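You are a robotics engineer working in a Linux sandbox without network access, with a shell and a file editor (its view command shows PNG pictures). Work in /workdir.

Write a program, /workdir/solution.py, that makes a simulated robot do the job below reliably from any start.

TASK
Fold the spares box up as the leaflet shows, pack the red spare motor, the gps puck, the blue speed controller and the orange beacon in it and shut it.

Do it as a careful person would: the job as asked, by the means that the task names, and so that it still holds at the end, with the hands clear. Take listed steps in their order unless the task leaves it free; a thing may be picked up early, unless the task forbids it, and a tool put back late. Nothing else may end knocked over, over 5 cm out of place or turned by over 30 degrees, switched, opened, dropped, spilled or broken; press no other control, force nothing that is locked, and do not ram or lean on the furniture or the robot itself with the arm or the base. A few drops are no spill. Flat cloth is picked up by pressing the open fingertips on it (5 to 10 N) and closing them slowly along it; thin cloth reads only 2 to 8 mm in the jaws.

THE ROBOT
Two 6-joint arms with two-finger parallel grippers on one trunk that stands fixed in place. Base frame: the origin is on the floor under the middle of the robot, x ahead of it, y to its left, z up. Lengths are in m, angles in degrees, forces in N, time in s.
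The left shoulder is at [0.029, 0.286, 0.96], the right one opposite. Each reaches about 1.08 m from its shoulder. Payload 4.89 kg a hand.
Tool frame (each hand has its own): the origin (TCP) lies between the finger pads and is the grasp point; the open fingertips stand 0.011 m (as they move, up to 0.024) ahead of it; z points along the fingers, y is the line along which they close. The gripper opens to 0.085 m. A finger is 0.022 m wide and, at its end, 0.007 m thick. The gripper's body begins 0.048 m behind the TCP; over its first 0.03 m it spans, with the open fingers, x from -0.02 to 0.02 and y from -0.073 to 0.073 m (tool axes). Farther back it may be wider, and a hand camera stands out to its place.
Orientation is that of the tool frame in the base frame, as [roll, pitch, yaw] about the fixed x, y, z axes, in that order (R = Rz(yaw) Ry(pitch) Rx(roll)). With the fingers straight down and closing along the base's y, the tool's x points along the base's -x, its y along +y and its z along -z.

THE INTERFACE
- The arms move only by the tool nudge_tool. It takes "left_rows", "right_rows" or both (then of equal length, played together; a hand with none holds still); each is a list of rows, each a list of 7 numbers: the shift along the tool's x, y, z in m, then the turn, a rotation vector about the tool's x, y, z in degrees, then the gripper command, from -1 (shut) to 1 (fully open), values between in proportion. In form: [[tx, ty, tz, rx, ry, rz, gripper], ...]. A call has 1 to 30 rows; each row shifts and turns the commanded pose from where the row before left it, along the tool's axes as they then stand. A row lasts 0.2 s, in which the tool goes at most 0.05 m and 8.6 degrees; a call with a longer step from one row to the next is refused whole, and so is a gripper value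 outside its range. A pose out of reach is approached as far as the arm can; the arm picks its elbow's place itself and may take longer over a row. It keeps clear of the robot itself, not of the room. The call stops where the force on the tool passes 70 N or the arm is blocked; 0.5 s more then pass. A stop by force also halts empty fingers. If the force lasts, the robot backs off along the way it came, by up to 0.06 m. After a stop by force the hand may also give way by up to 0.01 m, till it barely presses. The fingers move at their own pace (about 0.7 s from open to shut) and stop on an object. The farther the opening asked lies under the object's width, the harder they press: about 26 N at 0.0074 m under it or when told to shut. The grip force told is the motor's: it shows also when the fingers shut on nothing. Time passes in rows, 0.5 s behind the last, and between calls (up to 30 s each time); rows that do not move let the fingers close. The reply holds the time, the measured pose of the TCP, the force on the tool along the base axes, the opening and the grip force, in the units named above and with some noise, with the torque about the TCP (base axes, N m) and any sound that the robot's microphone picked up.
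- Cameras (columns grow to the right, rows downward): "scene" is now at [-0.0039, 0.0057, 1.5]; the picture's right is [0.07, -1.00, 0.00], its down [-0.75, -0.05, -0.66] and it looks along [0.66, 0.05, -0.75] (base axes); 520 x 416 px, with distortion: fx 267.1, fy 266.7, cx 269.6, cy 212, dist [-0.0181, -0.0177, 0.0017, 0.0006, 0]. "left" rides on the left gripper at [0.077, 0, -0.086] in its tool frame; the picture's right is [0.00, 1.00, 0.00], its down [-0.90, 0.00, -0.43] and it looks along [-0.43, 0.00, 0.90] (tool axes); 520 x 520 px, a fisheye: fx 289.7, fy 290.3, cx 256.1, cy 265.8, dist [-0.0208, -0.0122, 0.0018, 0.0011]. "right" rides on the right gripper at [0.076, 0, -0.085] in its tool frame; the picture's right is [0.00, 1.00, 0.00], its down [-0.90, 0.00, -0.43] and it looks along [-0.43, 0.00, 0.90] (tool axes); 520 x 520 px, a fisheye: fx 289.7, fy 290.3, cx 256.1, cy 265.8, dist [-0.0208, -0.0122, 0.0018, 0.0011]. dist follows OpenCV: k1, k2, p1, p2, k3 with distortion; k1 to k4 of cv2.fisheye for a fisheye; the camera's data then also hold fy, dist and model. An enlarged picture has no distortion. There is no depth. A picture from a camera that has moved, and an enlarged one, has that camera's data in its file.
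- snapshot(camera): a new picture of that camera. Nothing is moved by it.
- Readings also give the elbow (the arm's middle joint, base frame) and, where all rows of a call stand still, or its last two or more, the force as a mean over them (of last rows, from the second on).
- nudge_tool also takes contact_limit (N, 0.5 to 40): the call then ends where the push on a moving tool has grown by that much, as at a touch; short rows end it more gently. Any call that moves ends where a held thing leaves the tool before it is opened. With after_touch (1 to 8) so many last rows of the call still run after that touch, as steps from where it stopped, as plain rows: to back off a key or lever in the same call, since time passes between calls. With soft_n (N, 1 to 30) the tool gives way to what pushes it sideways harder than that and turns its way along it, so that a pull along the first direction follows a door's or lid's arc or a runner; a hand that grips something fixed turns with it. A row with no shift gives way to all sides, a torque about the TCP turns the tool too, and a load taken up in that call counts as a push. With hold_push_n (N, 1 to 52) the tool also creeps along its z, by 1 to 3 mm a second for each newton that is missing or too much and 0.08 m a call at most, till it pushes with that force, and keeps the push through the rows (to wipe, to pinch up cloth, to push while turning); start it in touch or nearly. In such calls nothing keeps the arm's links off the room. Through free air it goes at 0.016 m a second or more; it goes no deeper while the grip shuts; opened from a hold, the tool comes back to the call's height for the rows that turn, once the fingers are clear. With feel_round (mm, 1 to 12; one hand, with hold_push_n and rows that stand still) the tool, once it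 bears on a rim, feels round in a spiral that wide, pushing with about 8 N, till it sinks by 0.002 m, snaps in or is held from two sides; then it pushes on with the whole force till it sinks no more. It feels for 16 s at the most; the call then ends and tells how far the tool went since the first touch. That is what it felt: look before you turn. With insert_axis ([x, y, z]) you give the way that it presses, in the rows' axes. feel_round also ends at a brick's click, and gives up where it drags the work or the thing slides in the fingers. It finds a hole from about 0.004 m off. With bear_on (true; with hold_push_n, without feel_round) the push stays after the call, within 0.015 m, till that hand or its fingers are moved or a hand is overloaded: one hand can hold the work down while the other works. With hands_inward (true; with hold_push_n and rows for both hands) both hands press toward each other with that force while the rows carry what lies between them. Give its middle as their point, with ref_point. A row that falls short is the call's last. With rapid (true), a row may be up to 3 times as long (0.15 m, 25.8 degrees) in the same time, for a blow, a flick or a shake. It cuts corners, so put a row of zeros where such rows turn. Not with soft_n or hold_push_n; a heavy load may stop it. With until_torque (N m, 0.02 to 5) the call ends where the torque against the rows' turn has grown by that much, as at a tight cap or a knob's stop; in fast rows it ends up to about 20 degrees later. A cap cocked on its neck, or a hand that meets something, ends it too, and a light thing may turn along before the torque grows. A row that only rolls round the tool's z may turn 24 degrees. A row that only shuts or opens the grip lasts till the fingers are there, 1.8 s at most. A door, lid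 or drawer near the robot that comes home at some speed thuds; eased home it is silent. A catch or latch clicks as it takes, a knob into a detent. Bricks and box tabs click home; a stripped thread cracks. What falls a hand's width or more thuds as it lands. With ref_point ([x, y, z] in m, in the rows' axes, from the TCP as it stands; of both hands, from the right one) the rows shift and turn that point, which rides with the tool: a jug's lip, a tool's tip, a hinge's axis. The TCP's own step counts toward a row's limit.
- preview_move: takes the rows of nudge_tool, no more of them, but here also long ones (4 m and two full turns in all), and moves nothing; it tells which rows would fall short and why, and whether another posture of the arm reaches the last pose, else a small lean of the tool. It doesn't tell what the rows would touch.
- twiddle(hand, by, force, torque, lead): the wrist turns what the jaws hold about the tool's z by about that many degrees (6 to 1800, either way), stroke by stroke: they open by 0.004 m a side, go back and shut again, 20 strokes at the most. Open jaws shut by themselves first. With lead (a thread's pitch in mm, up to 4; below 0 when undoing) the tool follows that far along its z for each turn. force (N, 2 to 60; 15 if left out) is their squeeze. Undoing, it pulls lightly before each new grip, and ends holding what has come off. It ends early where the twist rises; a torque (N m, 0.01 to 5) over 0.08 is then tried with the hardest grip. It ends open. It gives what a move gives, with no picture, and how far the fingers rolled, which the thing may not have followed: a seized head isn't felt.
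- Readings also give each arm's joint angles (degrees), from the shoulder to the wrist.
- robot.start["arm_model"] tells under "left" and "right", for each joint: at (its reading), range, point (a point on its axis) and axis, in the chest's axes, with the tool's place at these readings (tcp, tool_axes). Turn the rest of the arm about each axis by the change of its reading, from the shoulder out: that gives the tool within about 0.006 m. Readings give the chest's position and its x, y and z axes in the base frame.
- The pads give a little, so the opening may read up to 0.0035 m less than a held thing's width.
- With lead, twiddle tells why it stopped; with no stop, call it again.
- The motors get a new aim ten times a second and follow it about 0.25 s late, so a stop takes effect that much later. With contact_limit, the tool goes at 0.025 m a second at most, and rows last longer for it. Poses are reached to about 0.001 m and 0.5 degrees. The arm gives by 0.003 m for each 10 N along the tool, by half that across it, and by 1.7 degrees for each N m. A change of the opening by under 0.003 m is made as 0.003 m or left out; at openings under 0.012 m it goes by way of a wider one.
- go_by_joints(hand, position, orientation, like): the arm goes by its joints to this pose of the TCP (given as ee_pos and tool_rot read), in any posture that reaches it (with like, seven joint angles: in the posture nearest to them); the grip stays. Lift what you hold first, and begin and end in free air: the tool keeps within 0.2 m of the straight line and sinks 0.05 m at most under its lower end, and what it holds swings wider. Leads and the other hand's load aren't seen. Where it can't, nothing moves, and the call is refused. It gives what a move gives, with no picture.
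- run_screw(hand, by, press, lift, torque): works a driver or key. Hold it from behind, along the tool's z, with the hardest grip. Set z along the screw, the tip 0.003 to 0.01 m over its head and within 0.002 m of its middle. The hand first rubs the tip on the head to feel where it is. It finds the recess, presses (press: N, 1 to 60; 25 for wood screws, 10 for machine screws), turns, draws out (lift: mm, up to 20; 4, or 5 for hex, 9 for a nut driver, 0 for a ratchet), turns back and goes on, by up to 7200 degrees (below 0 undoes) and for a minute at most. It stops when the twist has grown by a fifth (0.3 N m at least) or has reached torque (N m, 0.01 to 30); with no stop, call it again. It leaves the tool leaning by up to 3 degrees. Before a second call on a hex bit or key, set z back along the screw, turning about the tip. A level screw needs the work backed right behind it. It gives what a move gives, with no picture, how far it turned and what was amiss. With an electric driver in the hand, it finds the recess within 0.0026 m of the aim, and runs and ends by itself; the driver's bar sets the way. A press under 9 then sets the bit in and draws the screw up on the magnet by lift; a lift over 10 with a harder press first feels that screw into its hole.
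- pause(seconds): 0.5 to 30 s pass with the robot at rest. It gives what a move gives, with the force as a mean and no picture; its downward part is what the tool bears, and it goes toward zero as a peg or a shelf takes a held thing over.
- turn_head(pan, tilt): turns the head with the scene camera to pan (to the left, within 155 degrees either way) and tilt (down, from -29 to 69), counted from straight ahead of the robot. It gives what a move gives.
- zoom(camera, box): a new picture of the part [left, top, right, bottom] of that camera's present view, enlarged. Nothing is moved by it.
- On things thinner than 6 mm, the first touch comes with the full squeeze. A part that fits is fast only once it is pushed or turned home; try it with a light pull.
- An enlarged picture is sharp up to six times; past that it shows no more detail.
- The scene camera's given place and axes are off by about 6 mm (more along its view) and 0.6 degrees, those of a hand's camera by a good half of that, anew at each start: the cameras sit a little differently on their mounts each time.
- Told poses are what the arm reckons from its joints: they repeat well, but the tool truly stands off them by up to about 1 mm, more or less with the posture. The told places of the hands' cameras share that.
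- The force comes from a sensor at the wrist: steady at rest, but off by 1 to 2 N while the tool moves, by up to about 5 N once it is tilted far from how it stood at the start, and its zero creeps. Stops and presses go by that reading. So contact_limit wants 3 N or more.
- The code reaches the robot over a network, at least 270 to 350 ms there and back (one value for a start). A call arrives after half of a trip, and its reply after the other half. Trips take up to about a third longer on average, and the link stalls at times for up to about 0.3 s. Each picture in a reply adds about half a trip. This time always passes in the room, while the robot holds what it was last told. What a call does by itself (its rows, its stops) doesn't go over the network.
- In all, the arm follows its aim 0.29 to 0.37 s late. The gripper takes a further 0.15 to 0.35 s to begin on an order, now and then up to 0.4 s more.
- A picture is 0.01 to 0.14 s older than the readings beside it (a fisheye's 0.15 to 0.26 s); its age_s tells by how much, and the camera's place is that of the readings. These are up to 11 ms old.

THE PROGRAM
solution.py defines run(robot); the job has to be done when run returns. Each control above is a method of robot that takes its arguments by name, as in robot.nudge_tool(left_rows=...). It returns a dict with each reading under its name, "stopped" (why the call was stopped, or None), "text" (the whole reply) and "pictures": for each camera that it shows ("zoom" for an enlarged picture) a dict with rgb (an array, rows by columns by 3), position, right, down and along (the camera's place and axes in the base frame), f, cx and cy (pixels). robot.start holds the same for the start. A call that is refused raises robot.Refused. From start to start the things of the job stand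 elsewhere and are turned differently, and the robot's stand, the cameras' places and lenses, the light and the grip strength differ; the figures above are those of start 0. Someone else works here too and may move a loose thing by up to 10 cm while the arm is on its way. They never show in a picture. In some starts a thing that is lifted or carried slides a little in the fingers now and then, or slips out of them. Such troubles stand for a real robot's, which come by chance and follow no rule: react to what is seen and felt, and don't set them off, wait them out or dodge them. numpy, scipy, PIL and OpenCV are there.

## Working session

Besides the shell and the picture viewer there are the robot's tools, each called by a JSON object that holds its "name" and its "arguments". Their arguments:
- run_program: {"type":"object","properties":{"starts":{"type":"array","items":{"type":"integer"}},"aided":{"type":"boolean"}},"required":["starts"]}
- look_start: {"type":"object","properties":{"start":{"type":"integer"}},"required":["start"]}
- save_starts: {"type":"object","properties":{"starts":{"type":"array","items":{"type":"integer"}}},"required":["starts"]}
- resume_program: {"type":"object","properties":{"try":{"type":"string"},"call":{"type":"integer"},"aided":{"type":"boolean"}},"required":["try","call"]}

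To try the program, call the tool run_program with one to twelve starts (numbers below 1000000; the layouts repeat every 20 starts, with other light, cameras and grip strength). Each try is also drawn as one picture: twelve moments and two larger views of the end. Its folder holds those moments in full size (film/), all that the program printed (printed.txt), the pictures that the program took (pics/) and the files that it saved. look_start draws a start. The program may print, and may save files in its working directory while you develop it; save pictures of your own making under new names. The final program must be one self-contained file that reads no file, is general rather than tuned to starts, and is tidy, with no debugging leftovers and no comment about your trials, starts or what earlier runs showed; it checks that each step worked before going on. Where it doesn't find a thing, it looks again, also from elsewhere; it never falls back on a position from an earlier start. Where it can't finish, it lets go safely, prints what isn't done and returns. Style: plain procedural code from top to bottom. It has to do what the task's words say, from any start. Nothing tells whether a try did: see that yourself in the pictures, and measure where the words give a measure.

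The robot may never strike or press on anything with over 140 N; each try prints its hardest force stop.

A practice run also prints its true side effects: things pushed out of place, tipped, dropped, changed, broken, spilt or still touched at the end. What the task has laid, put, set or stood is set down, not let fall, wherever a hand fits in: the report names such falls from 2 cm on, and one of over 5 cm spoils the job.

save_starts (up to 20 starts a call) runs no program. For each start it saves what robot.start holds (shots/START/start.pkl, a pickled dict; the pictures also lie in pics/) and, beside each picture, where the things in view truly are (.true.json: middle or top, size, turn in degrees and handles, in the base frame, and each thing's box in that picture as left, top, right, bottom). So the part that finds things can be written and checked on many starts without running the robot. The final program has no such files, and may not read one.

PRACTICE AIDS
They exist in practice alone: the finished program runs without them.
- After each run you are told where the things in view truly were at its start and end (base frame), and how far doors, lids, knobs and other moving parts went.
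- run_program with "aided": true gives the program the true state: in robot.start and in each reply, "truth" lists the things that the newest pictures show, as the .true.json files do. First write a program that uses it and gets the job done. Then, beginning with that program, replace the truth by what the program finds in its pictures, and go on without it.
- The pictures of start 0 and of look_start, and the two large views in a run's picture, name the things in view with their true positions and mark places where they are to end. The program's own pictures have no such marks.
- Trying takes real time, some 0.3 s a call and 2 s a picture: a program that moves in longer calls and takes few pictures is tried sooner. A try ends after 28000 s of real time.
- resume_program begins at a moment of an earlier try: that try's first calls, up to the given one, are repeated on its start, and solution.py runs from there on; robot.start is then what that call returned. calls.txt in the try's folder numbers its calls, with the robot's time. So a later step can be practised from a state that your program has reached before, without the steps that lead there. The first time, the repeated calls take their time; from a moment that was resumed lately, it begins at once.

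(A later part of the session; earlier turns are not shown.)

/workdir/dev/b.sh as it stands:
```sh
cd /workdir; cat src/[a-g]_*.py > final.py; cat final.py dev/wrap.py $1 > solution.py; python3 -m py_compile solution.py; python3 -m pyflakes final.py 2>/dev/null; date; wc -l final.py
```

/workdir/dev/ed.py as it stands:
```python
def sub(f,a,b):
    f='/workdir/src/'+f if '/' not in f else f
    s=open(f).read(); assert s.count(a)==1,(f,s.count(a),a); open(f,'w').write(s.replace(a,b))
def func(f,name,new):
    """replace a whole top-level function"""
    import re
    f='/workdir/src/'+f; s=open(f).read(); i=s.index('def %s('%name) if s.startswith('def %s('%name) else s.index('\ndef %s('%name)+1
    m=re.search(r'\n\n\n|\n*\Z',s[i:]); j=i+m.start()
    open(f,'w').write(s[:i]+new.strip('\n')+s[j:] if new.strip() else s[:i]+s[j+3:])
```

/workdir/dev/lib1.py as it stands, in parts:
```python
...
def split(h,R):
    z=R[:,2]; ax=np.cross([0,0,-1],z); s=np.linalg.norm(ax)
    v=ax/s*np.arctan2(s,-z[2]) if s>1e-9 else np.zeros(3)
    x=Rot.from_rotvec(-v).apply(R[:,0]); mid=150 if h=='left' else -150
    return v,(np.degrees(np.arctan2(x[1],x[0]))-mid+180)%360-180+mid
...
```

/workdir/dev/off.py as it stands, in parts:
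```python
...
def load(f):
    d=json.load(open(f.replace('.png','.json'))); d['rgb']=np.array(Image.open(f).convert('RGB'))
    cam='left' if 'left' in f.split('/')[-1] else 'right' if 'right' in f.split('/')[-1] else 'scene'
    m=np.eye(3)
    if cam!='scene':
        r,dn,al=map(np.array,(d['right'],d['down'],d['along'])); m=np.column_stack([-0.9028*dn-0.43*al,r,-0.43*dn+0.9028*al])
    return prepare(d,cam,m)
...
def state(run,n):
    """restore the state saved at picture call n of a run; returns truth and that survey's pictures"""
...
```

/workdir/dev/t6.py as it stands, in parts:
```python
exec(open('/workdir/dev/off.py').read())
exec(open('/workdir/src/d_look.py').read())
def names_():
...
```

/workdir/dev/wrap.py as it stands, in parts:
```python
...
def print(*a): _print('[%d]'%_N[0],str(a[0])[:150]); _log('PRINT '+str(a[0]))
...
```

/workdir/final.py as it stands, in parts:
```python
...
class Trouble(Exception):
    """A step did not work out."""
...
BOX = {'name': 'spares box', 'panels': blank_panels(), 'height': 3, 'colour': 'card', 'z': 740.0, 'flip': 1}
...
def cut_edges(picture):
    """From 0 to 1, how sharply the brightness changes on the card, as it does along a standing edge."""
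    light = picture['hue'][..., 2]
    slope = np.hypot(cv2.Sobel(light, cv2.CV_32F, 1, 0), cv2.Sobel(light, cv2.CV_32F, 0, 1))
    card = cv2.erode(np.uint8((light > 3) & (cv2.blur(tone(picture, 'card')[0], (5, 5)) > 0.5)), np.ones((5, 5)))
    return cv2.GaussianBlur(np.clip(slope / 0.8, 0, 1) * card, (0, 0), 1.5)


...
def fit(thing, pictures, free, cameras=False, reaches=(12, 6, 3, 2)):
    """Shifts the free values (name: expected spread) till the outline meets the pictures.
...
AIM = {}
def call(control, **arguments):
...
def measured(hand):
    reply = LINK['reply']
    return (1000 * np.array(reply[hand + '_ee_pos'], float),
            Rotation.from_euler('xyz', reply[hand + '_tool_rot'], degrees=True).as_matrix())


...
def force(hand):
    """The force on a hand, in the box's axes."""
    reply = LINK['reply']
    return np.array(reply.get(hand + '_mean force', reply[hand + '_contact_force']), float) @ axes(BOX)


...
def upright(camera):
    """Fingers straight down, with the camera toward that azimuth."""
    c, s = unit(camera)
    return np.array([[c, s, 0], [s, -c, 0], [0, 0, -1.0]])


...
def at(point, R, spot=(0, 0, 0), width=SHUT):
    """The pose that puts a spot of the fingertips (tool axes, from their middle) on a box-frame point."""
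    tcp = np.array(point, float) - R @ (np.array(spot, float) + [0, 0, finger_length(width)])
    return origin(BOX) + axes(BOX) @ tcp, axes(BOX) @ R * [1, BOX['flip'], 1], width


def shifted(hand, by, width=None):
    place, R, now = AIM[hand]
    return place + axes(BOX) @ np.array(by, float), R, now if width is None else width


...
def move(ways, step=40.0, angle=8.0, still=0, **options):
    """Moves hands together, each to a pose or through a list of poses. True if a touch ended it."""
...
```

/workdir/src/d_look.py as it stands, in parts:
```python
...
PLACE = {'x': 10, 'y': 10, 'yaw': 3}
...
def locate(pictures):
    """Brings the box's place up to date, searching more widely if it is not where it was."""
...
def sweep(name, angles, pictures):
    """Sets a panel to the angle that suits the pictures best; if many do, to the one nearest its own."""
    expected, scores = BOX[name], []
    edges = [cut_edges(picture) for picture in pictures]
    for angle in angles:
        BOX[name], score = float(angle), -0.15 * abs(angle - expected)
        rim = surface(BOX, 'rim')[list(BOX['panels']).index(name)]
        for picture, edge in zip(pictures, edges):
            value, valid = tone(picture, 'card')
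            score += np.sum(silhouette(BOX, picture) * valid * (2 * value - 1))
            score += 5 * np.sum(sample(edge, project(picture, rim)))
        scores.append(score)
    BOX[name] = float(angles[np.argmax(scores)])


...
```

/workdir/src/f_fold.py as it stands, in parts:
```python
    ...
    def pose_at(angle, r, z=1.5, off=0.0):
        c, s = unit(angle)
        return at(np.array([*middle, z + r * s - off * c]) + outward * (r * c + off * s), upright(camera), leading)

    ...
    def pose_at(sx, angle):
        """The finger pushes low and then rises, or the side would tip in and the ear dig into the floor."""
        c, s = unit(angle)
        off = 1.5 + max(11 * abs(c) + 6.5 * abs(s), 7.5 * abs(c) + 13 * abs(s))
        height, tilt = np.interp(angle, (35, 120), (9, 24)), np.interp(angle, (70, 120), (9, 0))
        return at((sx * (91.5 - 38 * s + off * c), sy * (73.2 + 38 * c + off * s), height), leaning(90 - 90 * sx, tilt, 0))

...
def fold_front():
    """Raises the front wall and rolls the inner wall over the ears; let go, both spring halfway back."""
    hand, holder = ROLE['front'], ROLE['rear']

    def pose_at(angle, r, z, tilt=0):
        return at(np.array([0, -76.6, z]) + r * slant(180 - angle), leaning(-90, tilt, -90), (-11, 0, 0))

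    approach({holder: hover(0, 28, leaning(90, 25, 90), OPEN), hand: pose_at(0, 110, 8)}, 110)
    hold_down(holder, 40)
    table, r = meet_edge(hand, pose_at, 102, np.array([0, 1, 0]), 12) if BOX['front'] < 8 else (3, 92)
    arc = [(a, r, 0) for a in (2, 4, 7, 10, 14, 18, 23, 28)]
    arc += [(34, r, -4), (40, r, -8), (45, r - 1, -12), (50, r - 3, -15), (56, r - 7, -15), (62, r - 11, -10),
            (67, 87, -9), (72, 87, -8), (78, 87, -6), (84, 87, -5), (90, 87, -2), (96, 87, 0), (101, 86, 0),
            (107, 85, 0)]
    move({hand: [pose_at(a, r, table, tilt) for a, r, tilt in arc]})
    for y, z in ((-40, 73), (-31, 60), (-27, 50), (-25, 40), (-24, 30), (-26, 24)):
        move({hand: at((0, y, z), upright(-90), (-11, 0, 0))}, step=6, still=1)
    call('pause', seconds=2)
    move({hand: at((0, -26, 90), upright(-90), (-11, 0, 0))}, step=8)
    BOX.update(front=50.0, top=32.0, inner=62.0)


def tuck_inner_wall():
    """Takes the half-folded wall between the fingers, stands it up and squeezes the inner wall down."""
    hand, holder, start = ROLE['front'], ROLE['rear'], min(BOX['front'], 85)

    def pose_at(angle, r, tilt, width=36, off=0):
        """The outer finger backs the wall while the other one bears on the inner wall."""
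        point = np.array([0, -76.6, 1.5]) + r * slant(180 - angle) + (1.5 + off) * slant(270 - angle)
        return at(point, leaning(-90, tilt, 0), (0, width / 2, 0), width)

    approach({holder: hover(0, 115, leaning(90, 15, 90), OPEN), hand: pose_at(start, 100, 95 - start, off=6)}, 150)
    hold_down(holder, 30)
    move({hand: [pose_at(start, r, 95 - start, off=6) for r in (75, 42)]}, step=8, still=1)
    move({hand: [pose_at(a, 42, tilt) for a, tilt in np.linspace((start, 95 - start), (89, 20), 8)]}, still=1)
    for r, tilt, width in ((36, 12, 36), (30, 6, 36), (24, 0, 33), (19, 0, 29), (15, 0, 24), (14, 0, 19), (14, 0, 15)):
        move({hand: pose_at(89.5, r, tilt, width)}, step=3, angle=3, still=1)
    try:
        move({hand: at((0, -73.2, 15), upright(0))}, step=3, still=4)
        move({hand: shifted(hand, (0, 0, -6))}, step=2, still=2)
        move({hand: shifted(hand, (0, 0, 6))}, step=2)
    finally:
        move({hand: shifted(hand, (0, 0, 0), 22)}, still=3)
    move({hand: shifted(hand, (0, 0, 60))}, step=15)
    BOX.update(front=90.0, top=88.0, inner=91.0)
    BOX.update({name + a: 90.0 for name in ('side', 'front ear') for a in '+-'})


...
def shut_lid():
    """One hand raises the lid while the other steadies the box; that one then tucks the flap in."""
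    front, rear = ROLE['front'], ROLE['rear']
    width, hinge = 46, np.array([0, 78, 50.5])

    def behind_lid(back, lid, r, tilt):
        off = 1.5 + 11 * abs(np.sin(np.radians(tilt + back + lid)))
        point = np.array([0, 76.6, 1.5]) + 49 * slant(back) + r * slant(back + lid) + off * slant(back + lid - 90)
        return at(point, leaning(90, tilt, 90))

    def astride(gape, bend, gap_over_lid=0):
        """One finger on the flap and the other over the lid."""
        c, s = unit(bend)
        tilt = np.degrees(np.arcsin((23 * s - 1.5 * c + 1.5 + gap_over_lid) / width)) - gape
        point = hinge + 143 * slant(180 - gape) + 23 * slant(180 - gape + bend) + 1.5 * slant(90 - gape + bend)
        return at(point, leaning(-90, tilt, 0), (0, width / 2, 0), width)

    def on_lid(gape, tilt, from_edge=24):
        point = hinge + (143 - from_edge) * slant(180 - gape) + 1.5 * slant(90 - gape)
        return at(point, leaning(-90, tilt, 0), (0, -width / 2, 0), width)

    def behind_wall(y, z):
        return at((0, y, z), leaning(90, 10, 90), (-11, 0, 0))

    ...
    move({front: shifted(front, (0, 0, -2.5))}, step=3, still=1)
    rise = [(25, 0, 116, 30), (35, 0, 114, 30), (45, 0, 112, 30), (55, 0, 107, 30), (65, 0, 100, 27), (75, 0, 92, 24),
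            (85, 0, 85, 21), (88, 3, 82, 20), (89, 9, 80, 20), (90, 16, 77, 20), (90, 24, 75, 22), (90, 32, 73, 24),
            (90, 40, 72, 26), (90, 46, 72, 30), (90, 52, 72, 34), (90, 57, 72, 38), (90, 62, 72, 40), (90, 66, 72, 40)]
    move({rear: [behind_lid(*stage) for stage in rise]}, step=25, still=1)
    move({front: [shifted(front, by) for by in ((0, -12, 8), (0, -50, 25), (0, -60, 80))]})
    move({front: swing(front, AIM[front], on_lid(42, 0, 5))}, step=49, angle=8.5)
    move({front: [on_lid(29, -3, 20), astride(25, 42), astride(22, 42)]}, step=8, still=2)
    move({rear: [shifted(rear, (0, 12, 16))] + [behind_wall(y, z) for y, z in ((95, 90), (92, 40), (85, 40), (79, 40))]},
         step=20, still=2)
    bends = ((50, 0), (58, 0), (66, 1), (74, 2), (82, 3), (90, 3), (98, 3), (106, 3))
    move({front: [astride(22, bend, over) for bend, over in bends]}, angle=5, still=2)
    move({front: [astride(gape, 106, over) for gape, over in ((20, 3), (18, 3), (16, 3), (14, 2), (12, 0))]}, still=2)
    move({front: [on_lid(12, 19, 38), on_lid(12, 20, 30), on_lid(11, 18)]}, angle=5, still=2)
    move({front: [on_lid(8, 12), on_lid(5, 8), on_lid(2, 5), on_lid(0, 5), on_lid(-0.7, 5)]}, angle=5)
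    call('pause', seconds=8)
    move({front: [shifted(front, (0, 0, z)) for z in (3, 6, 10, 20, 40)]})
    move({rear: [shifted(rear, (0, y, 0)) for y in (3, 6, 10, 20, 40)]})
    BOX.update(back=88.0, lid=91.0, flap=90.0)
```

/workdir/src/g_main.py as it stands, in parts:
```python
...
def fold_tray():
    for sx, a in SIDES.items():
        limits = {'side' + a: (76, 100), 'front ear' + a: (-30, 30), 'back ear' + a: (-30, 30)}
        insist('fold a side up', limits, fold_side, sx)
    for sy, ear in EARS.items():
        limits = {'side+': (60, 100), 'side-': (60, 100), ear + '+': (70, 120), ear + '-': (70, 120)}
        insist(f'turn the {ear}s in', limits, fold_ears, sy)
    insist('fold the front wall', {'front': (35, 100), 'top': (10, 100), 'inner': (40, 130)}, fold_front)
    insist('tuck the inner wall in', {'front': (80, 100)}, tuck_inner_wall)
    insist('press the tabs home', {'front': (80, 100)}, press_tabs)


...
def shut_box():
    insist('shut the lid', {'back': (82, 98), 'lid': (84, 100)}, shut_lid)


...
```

View /workdir/pics/m.png

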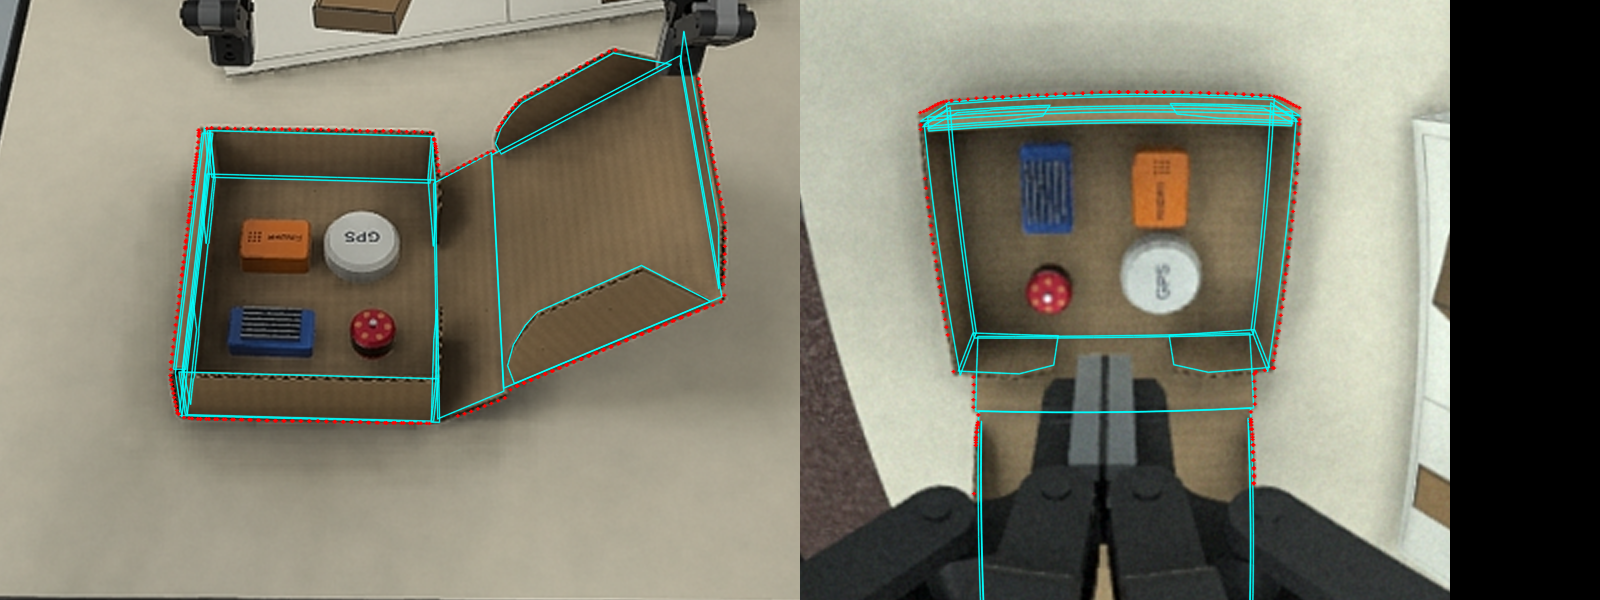

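```bash
cd /workdir && cat > /tmp/e4.py <<'EOF'
import sys; sys.path.insert(0,'dev')
from ed import *
sub('d_look.py',"""    edges = [cut_edges(picture) for picture in pictures]
""","""    # The print on the lid would pass for edges.
    edges = [cut_edges(picture) * (name not in ('back', 'lid')) for picture in pictures]
""")
sub('f_fold.py',"width, hinge = 46, np.array([0, 78, 50.5])","width, hinge = 46, np.array([0, 80.5, 50.3])")
sub('f_fold.py',"""    move({rear: [shifted(rear, (0, 12, 16))] + [behind_wall(y, z) for y, z in ((95, 90), (92, 40), (85, 40), (79, 40))]},
         step=20, still=2)
    bends = ((50, 0), (58, 0), (66, 1), (74, 2), (82, 3), (90, 3), (98, 3), (106, 3))
    move({front: [astride(22, bend, over) for bend, over in bends]}, angle=5, still=2)
    move({front: [astride(gape, 106, over) for gape, over in ((20, 3), (18, 3), (16, 3), (14, 2), (12, 0))]}, still=2)
    move({front: [on_lid(12, 19, 38), on_lid(12, 20, 30), on_lid(11, 18)]}, angle=5, still=2)
    move({front: [on_lid(8, 12), on_lid(5, 8), on_lid(2, 5), on_lid(0, 5), on_lid(-0.7, 5)]}, angle=5)
    call('pause', seconds=8)
    move({front: [shifted(front, (0, 0, z)) for z in (3, 6, 10, 20, 40)]})
    move({rear: [shifted(rear, (0, y, 0)) for y in (3, 6, 10, 20, 40)]})
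    BOX.update(back=88.0, lid=91.0, flap=90.0)
""","""    backing = [behind_wall(y, z) for y, z in ((96, 90), (94, 40), (87, 40), (81.5, 40))]
    move({rear: [shifted(rear, (0, 12, 16))] + backing}, step=20, still=2)
    bends = ((50, 0), (58, 0), (66, 1), (74, 2), (82, 3), (90, 3), (98, 3))
    move({front: [astride(22, bend, over) for bend, over in bends]}, angle=5)
    for bend in (106, 113, 120):
        move({front: astride(22, bend, 3)}, step=8, angle=5, still=2)
        zero = force(front)
        move({front: [astride(gape, bend, over) for gape, over in ((20, 3), (18, 3), (16, 3), (14, 2), (12, 0))]},
             still=2)
        if (force(front) - zero)[2] < 6:
            break
    move({front: [on_lid(12, 19, 38), on_lid(12, 20, 30), on_lid(11, 18)]}, angle=5, still=2)
    move({front: [on_lid(8, 12), on_lid(5, 8), on_lid(2, 5), on_lid(0, 5), on_lid(-0.7, 5)]}, angle=5)
    call('pause', seconds=8)
    blocked = (measured(front)[0] - AIM[front][0])[2] > 6
    move({front: [shifted(front, (0, 0, z)) for z in (3, 6, 10, 20, 40)]})
    move({rear: [shifted(rear, (0, y, 0)) for y in (3, 6, 10, 20, 40)]})
    BOX.update(back=88.0, lid=92.0, flap=88.0)
    if blocked:
        raise Trouble('the lid did not go all the way down')
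""")
sub('g_main.py',"'lid': (84, 100)","'lid': (88, 100)")
sub('g_main.py',"{'front': (35, 100), 'top': (10, 100), 'inner': (40, 130)}","{'front': (40, 100), 'top': (25, 100)}")
sub('f_fold.py',"BOX.update(front=50.0, top=32.0, inner=62.0)","BOX.update(front=52.0, top=56.0, inner=19.0, **{'side' + a: 87.0 for a in '+-'})")
sub('f_fold.py',"""    for r, tilt, width in ((36, 12, 36), (30, 6, 36), (24, 0, 33), (19, 0, 29), (15, 0, 24), (14, 0, 19), (14, 0, 15)):
        move({hand: pose_at(89.5, r, tilt, width)}, step=3, angle=3, still=1)
    try:
        move({hand: at((0, -73.2, 15), upright(0))}, step=3, still=4)
        move({hand: shifted(hand, (0, 0, -6))}, step=2, still=2)
        move({hand: shifted(hand, (0, 0, 6))}, step=2)
    finally:
        move({hand: shifted(hand, (0, 0, 0), 22)}, still=3)
    move({hand: shifted(hand, (0, 0, 60))}, step=15)
""","""    for r, tilt in ((36, 12), (28, 4), (20, 0), (12, 0), (4.5, 0)):
        move({hand: pose_at(89.5, r, tilt)}, step=3, angle=3, still=1)
    try:
        for width in (31, 26, 21, 16):
            move({hand: pose_at(89.5, 4.5, 0, width)}, still=2)
        move({hand: at((0, -73.2, 6.5), upright(0))}, still=5)
    finally:
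        move({hand: shifted(hand, (0, 0, 0), 44)}, still=4)
    move({hand: shifted(hand, (0, 0, 75))}, step=15)
""")
EOF
python3 /tmp/e4.py; sh dev/b.sh; cat > dev/t16.py <<'EOF'
__name__='x'
exec(open('/workdir/dev/t6.py').read())
for a in sys.argv[1:]:
    run,n=a.split(':'); n=int(n); S=state(run,n); P=[load(S['files'][k]) for k in (n-2,n-1,n)]
    BOX.update(back=88.0, lid=92.0, flap=88.0); names=['back','lid']
    locate(P); o=''
    for name in names: sweep(name,np.arange(0,131,4),P); o+=' %.0f'%BOX[name]
    q=fit(BOX, P, {**PLACE, **{name: 4 for name in names}}, reaches=(5, 3, 2))[1]
    print(a,o,'%.1f %.1f'%(BOX['back'],BOX['lid']),S['truth'].get('lid',{}).get('now'),round(q,2))
EOF
python3 dev/t16.py 042_start18:469 042_start18:490 042_start16:382 041_start3:365 041_start4:352 041_start0:352; grep -n " pause\| turn_head" runs/042_start11/calls.txt | tail -7 | tr '\n' ';'; sed -n '144,146p' runs/042_start11/calls.txt
```

```text
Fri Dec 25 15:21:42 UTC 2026
1343 final.py
042_start18:469  88 84 86.5 85.6 85.5 0.99
042_start18:490  88 92 86.4 90.8 93.0 0.99
042_start16:382  88 92 86.7 90.7 93.0 1.0
041_start3:365  88 92 86.9 90.8 93.1 0.99
041_start4:352  88 92 86.7 91.3 93.2 0.85
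041_start0:352  96 92 95.0 91.1 93.0 0.79
98:98 212.6 s pause;112:112 247.9 s pause;116:116 263.1 s pause;139:139 311.2 s pause;162:162 359.3 s pause;185:185 405.8 s pause;208:208 452.6 s pause;144 320.6 s snapshot
145 325.7 s nudge_tool
146 326.1 s zoom
```

{"name": "run_program", "arguments": {"starts": [11,8,17], "aided": true}}

```text
start 11: the program ran to its end; ended at 767 s after 344 calls; force stops 0; side effects: none; picture: runs/043_start11/film.png
truly, at the start (base frame, m): spares box middle [0.499, 0.129, 0.741], turned 162.0 degrees; red spare motor middle [0.45, -0.218, 0.751], turned 9.0 degrees; spares box inside top [0.499, 0.127, 0.743], turned 162.0 degrees; gps puck middle [0.676, -0.16, 0.749], turned 94.0 degrees; blue speed controller middle [0.567, 0.379, 0.748], turned -26.0 degrees; orange beacon middle [0.707, 0.331, 0.749], turned -47.0 degrees; spares box inner wall middle [0.549, 0.277, 0.741], turned to -0.0 degrees (shut 90.0, open 0.0); spares box wall top middle [0.54, 0.251, 0.741], turned to -0.0 degrees (shut 90.0, open 0.0); spares box left lid wing middle [0.536, -0.095, 0.741], turned to 0.0 degrees (shut 90.0, open 0.0); spares box right front ear middle [0.421, 0.263, 0.741], turned to -0.0 degrees (shut 90.0, open 0.0); spares box front wall middle [0.531, 0.225, 0.741], turned to -0.0 degrees (shut 90.0, open 0.0); spares box left back ear middle [0.577, -0.003, 0.741], turned to 0.0 degrees (shut 90.0, open 0.0); spares box lid middle [0.437, -0.058, 0.741], turned to -0.0 degrees (shut 90.0, open 0.0); spares box back wall middle [0.467, 0.033, 0.741], turned to -0.0 degrees (shut 90.0, open 0.0); spares box lid flap middle [0.408, -0.145, 0.741], turned to 0.0 degrees (shut 90.0, open 0.0); spares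 box left front ear middle [0.642, 0.189, 0.741], turned to -0.0 degrees (shut 90.0, open 0.0)
truly, at the end (base frame, m): spares box middle [0.521, 0.137, 0.741], turned -180.0 degrees; spares box wall top middle [0.521, 0.211, 0.791], turned to 87.6 degrees (shut 90.0, open 0.0); spares box front wall middle [0.521, 0.214, 0.766], turned to 89.4 degrees (shut 90.0, open 0.0); spares box inner wall middle [0.521, 0.207, 0.767], turned to 91.5 degrees (shut 90.0, open 0.0); spares box lid flap middle [0.521, 0.203, 0.77], turned to 86.9 degrees (shut 90.0, open 0.0); spares box lid middle [0.521, 0.13, 0.79], turned to 92.8 degrees (shut 90.0, open 0.0); spares box right lid wing middle [0.438, 0.133, 0.772], turned to 99.6 degrees (shut 90.0, open 0.0); spares box right side middle [0.43, 0.137, 0.766], turned to 89.7 degrees (shut 90.0, open 0.0); spares box left lid wing middle [0.605, 0.133, 0.772], turned to 100.4 degrees (shut 90.0, open 0.0); spares box left side middle [0.613, 0.137, 0.766], turned to 89.7 degrees (shut 90.0, open 0.0); spares box right back ear middle [0.457, 0.064, 0.766], turned to 89.4 degrees (shut 90.0, open 0.0); spares box back wall middle [0.522, 0.06, 0.766], turned to 87.5 degrees (shut 90.0, open 0.0); orange push-on propeller middle [0.557, 0.725, 0.761], turned 0.0 degrees; green push-on propeller middle [0.607, 0.725, 0.761], turned 0.0 degrees
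truly, parts that move: spares box inner wall turns from 90 (shut) to 0 (open) degrees: -0 at the start, -0 to 109 on the way, 91.5 at the end; spares box wall top turns from 90 (shut) to 0 (open) degrees: -0 at the start, -0 to 98.8 on the way, 87.6 at the end; spares box left lid wing turns from 90 (shut) to 0 (open) degrees: 0 at the start, 0 to 169.8 on the way, 100.4 at the end; spares box right front ear turns from 90 (shut) to 0 (open) degrees: -0 at the start, -27.9 to 152.3 on the way, 89.6 at the end; spares box front wall turns from 90 (shut) to 0 (open) degrees: -0 at the start, -0.2 to 90.7 on the way, 89.4 at the end; spares box left back ear turns from 90 (shut) to 0 (open) degrees: 0 at the start, -27.9 to 149.5 on the way, 89.4 at the end; spares box lid turns from 90 (shut) to 0 (open) degrees: -0 at the start, -0.1 to 92.8 on the way, 92.8 at the end; spares box back wall turns from 90 (shut) to 0 (open) degrees: -0 at the start, -0.6 to 90.5 on the way, 87.5 at the end
end t 767.0

start 8: the program ran to its end; ended at 842 s after 384 calls; force stops 0; side effects: none; picture: runs/043_start8/film.png
truly, at the start (base frame, m): spares box middle [0.57, 0.116, 0.741], turned 8.0 degrees; red spare motor middle [0.592, -0.108, 0.751], turned -3.0 degrees; spares box inside top [0.569, 0.117, 0.743], turned 8.0 degrees; gps puck middle [0.759, -0.136, 0.749], turned 88.0 degrees; blue speed controller middle [0.745, 0.323, 0.748], turned -34.0 degrees; orange beacon middle [0.756, 0.1, 0.749], turned -1.0 degrees; spares box right lid wing middle [0.647, 0.329, 0.741], turned to 0.0 degrees (shut 90.0, open 0.0); spares box lid flap middle [0.53, 0.402, 0.741], turned to 0.0 degrees (shut 90.0, open 0.0); spares box lid middle [0.543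, 0.311, 0.741], turned to 0.0 degrees (shut 90.0, open 0.0); spares box right back ear middle [0.671, 0.231, 0.741], turned to 0.0 degrees (shut 90.0, open 0.0); spares box inner wall middle [0.591, -0.039, 0.741], turned to 0.0 degrees (shut 90.0, open 0.0); spares box wall top middle [0.587, -0.012, 0.741], turned to -0.0 degrees (shut 90.0, open 0.0); spares box back wall middle [0.556, 0.216, 0.741], turned to 0.0 degrees (shut 90.0, open 0.0); spares box left front ear middle [0.468, -0.002, 0.741], turned to -0.0 degrees (shut 90.0, open 0.0); spares box front wall middle [0.583, 0.015, 0.741], turned to -0.0 degrees (shut 90.0, open 0.0); spares box left lid wing middle [0.438, 0.3, 0.741], turned to 0.0 degrees (shut 90.0, open 0.0)
truly, at the end (base frame, m): spares box middle [0.523, -0.066, 0.741], turned 0.0 degrees; spares box wall top middle [0.523, -0.14, 0.791], turned to 86.8 degrees (shut 90.0, open 0.0); spares box front wall middle [0.523, -0.143, 0.766], turned to 89.4 degrees (shut 90.0, open 0.0); spares box inner wall middle [0.523, -0.136, 0.767], turned to 92.4 degrees (shut 90.0, open 0.0); spares box lid flap middle [0.523, -0.132, 0.769], turned to 86.5 degrees (shut 90.0, open 0.0); spares box lid middle [0.523, -0.059, 0.79], turned to 93.2 degrees (shut 90.0, open 0.0); spares box left side middle [0.431, -0.066, 0.766], turned to 89.4 degrees (shut 90.0, open 0.0); spares box left lid wing middle [0.439, -0.062, 0.771], turned to 99.5 degrees (shut 90.0, open 0.0); orange push-on propeller middle [0.557, 0.725, 0.761], turned 0.0 degrees; green push-on propeller middle [0.607, 0.725, 0.761], turned 0.0 degrees; spares box right side middle [0.615, -0.067, 0.766], turned to 89.4 degrees (shut 90.0, open 0.0)
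truly, parts that move: spares box right lid wing turns from 90 (shut) to 0 (open) degrees: 0 at the start, 0 to 168.2 on the way, 99.6 at the end; spares box lid flap turns from 90 (shut) to 0 (open) degrees: 0 at the start, 0 to 96.3 on the way, 86.5 at the end; spares box lid turns from 90 (shut) to 0 (open) degrees: 0 at the start, -0.1 to 93.2 on the way, 93.2 at the end; spares box right back ear turns from 90 (shut) to 0 (open) degrees: 0 at the start, -27.9 to 149.6 on the way, 89.4 at the end; spares box inner wall turns from 90 (shut) to 0 (open) degrees: 0 at the start, 0 to 108.7 on the way, 92.4 at the end; spares box wall top turns from 90 (shut) to 0 (open) degrees: -0 at the start, -0.1 to 98.6 on the way, 86.8 at the end; spares box back wall turns from 90 (shut) to 0 (open) degrees: 0 at the start, -0.7 to 90.5 on the way, 87.5 at the end; spares box left front ear turns from 90 (shut) to 0 (open) degrees: -0 at the start, -27.9 to 149.4 on the way, 89.6 at the end
[304] While packing: the gps puck is no longer there.
[329] While packing: the grip missed the blue speed controller.
end t 841.8

start 17: the program ran to its end; ended at 750 s after 342 calls; force stops 0; side effects: none; picture: runs/043_start17/film.png
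truly, at the start (base frame, m): spares box middle [0.498, 0.089, 0.741], turned -166.0 degrees; red spare motor middle [0.705, -0.241, 0.751], turned 53.0 degrees; spares box inside top [0.499, 0.088, 0.743], turned -166.0 degrees; gps puck middle [0.762, -0.132, 0.749], turned -42.0 degrees; blue speed controller middle [0.546, 0.338, 0.748], turned 80.0 degrees; orange beacon middle [0.667, 0.279, 0.749], turned -153.0 degrees; spares box left front ear middle [0.586, 0.217, 0.741], turned to -0.0 degrees (shut 90.0, open 0.0); spares box lid flap middle [0.569, -0.191, 0.741], turned to 0.0 degrees (shut 90.0, open 0.0); spares box inner wall middle [0.46, 0.241, 0.741], turned to -0.0 degrees (shut 90.0, open 0.0); spares box wall top middle [0.467, 0.214, 0.741], turned to -0.0 degrees (shut 90.0, open 0.0); spares box lid middle [0.546, -0.102, 0.741], turned to 0.0 degrees (shut 90.0, open 0.0); spares box front wall middle [0.474, 0.187, 0.741], turned to -0.0 degrees (shut 90.0, open 0.0); spares box left side middle [0.611, 0.118, 0.741], turned to 0.0 degrees (shut 90.0, open 0.0); spares box left lid wing middle [0.65, -0.079, 0.741], turned to 0.0 degrees (shut 90.0, open 0.0); spares box right lid wing middle [0.445, -0.131, 0.741], turned to 0.0 degrees (shut 90.0, open 0.0); spares box back wall middle [0.523, -0.009, 0.741], turned to -0.0 degrees (shut 90.0, open 0.0)
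truly, at the end (base frame, m): spares box middle [0.525, 0.066, 0.741], turned -180.0 degrees; spares box wall top middle [0.525, 0.14, 0.791], turned to 88.5 degrees (shut 90.0, open 0.0); spares box front wall middle [0.525, 0.143, 0.766], turned to 89.4 degrees (shut 90.0, open 0.0); spares box inner wall middle [0.525, 0.136, 0.767], turned to 90.7 degrees (shut 90.0, open 0.0); spares box lid flap middle [0.525, 0.132, 0.77], turned to 86.8 degrees (shut 90.0, open 0.0); spares box lid middle [0.525, 0.059, 0.79], turned to 92.8 degrees (shut 90.0, open 0.0); spares box right side middle [0.433, 0.066, 0.766], turned to 89.3 degrees (shut 90.0, open 0.0); spares box right lid wing middle [0.44, 0.062, 0.772], turned to 98.6 degrees (shut 90.0, open 0.0); orange push-on propeller middle [0.557, 0.725, 0.761], turned 0.0 degrees; green push-on propeller middle [0.607, 0.725, 0.761], turned 0.0 degrees; spares box left side middle [0.616, 0.067, 0.766], turned to 89.3 degrees (shut 90.0, open 0.0)
truly, parts that move: spares box left front ear turns from 90 (shut) to 0 (open) degrees: -0 at the start, -26.8 to 151.2 on the way, 89.6 at the end; spares box lid flap turns from 90 (shut) to 0 (open) degrees: 0 at the start, 0 to 97 on the way, 86.8 at the end; spares box inner wall turns from 90 (shut) to 0 (open) degrees: -0 at the start, -0 to 107.8 on the way, 90.7 at the end; spares box wall top turns from 90 (shut) to 0 (open) degrees: -0 at the start, -0 to 98.9 on the way, 88.5 at the end; spares box lid turns from 90 (shut) to 0 (open) degrees: 0 at the start, -0.1 to 92.8 on the way, 92.8 at the end; spares box front wall turns from 90 (shut) to 0 (open) degrees: -0 at the start, -0.2 to 90.8 on the way, 89.4 at the end; spares box left side turns from 90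 (shut) to 0 (open) degrees: 0 at the start, 0 to 145.8 on the way, 89.3 at the end; spares box left lid wing turns from 90 (shut) to 0 (open) degrees: 0 at the start, 0 to 169.6 on the way, 100.1 at the end
end t 750.1
```

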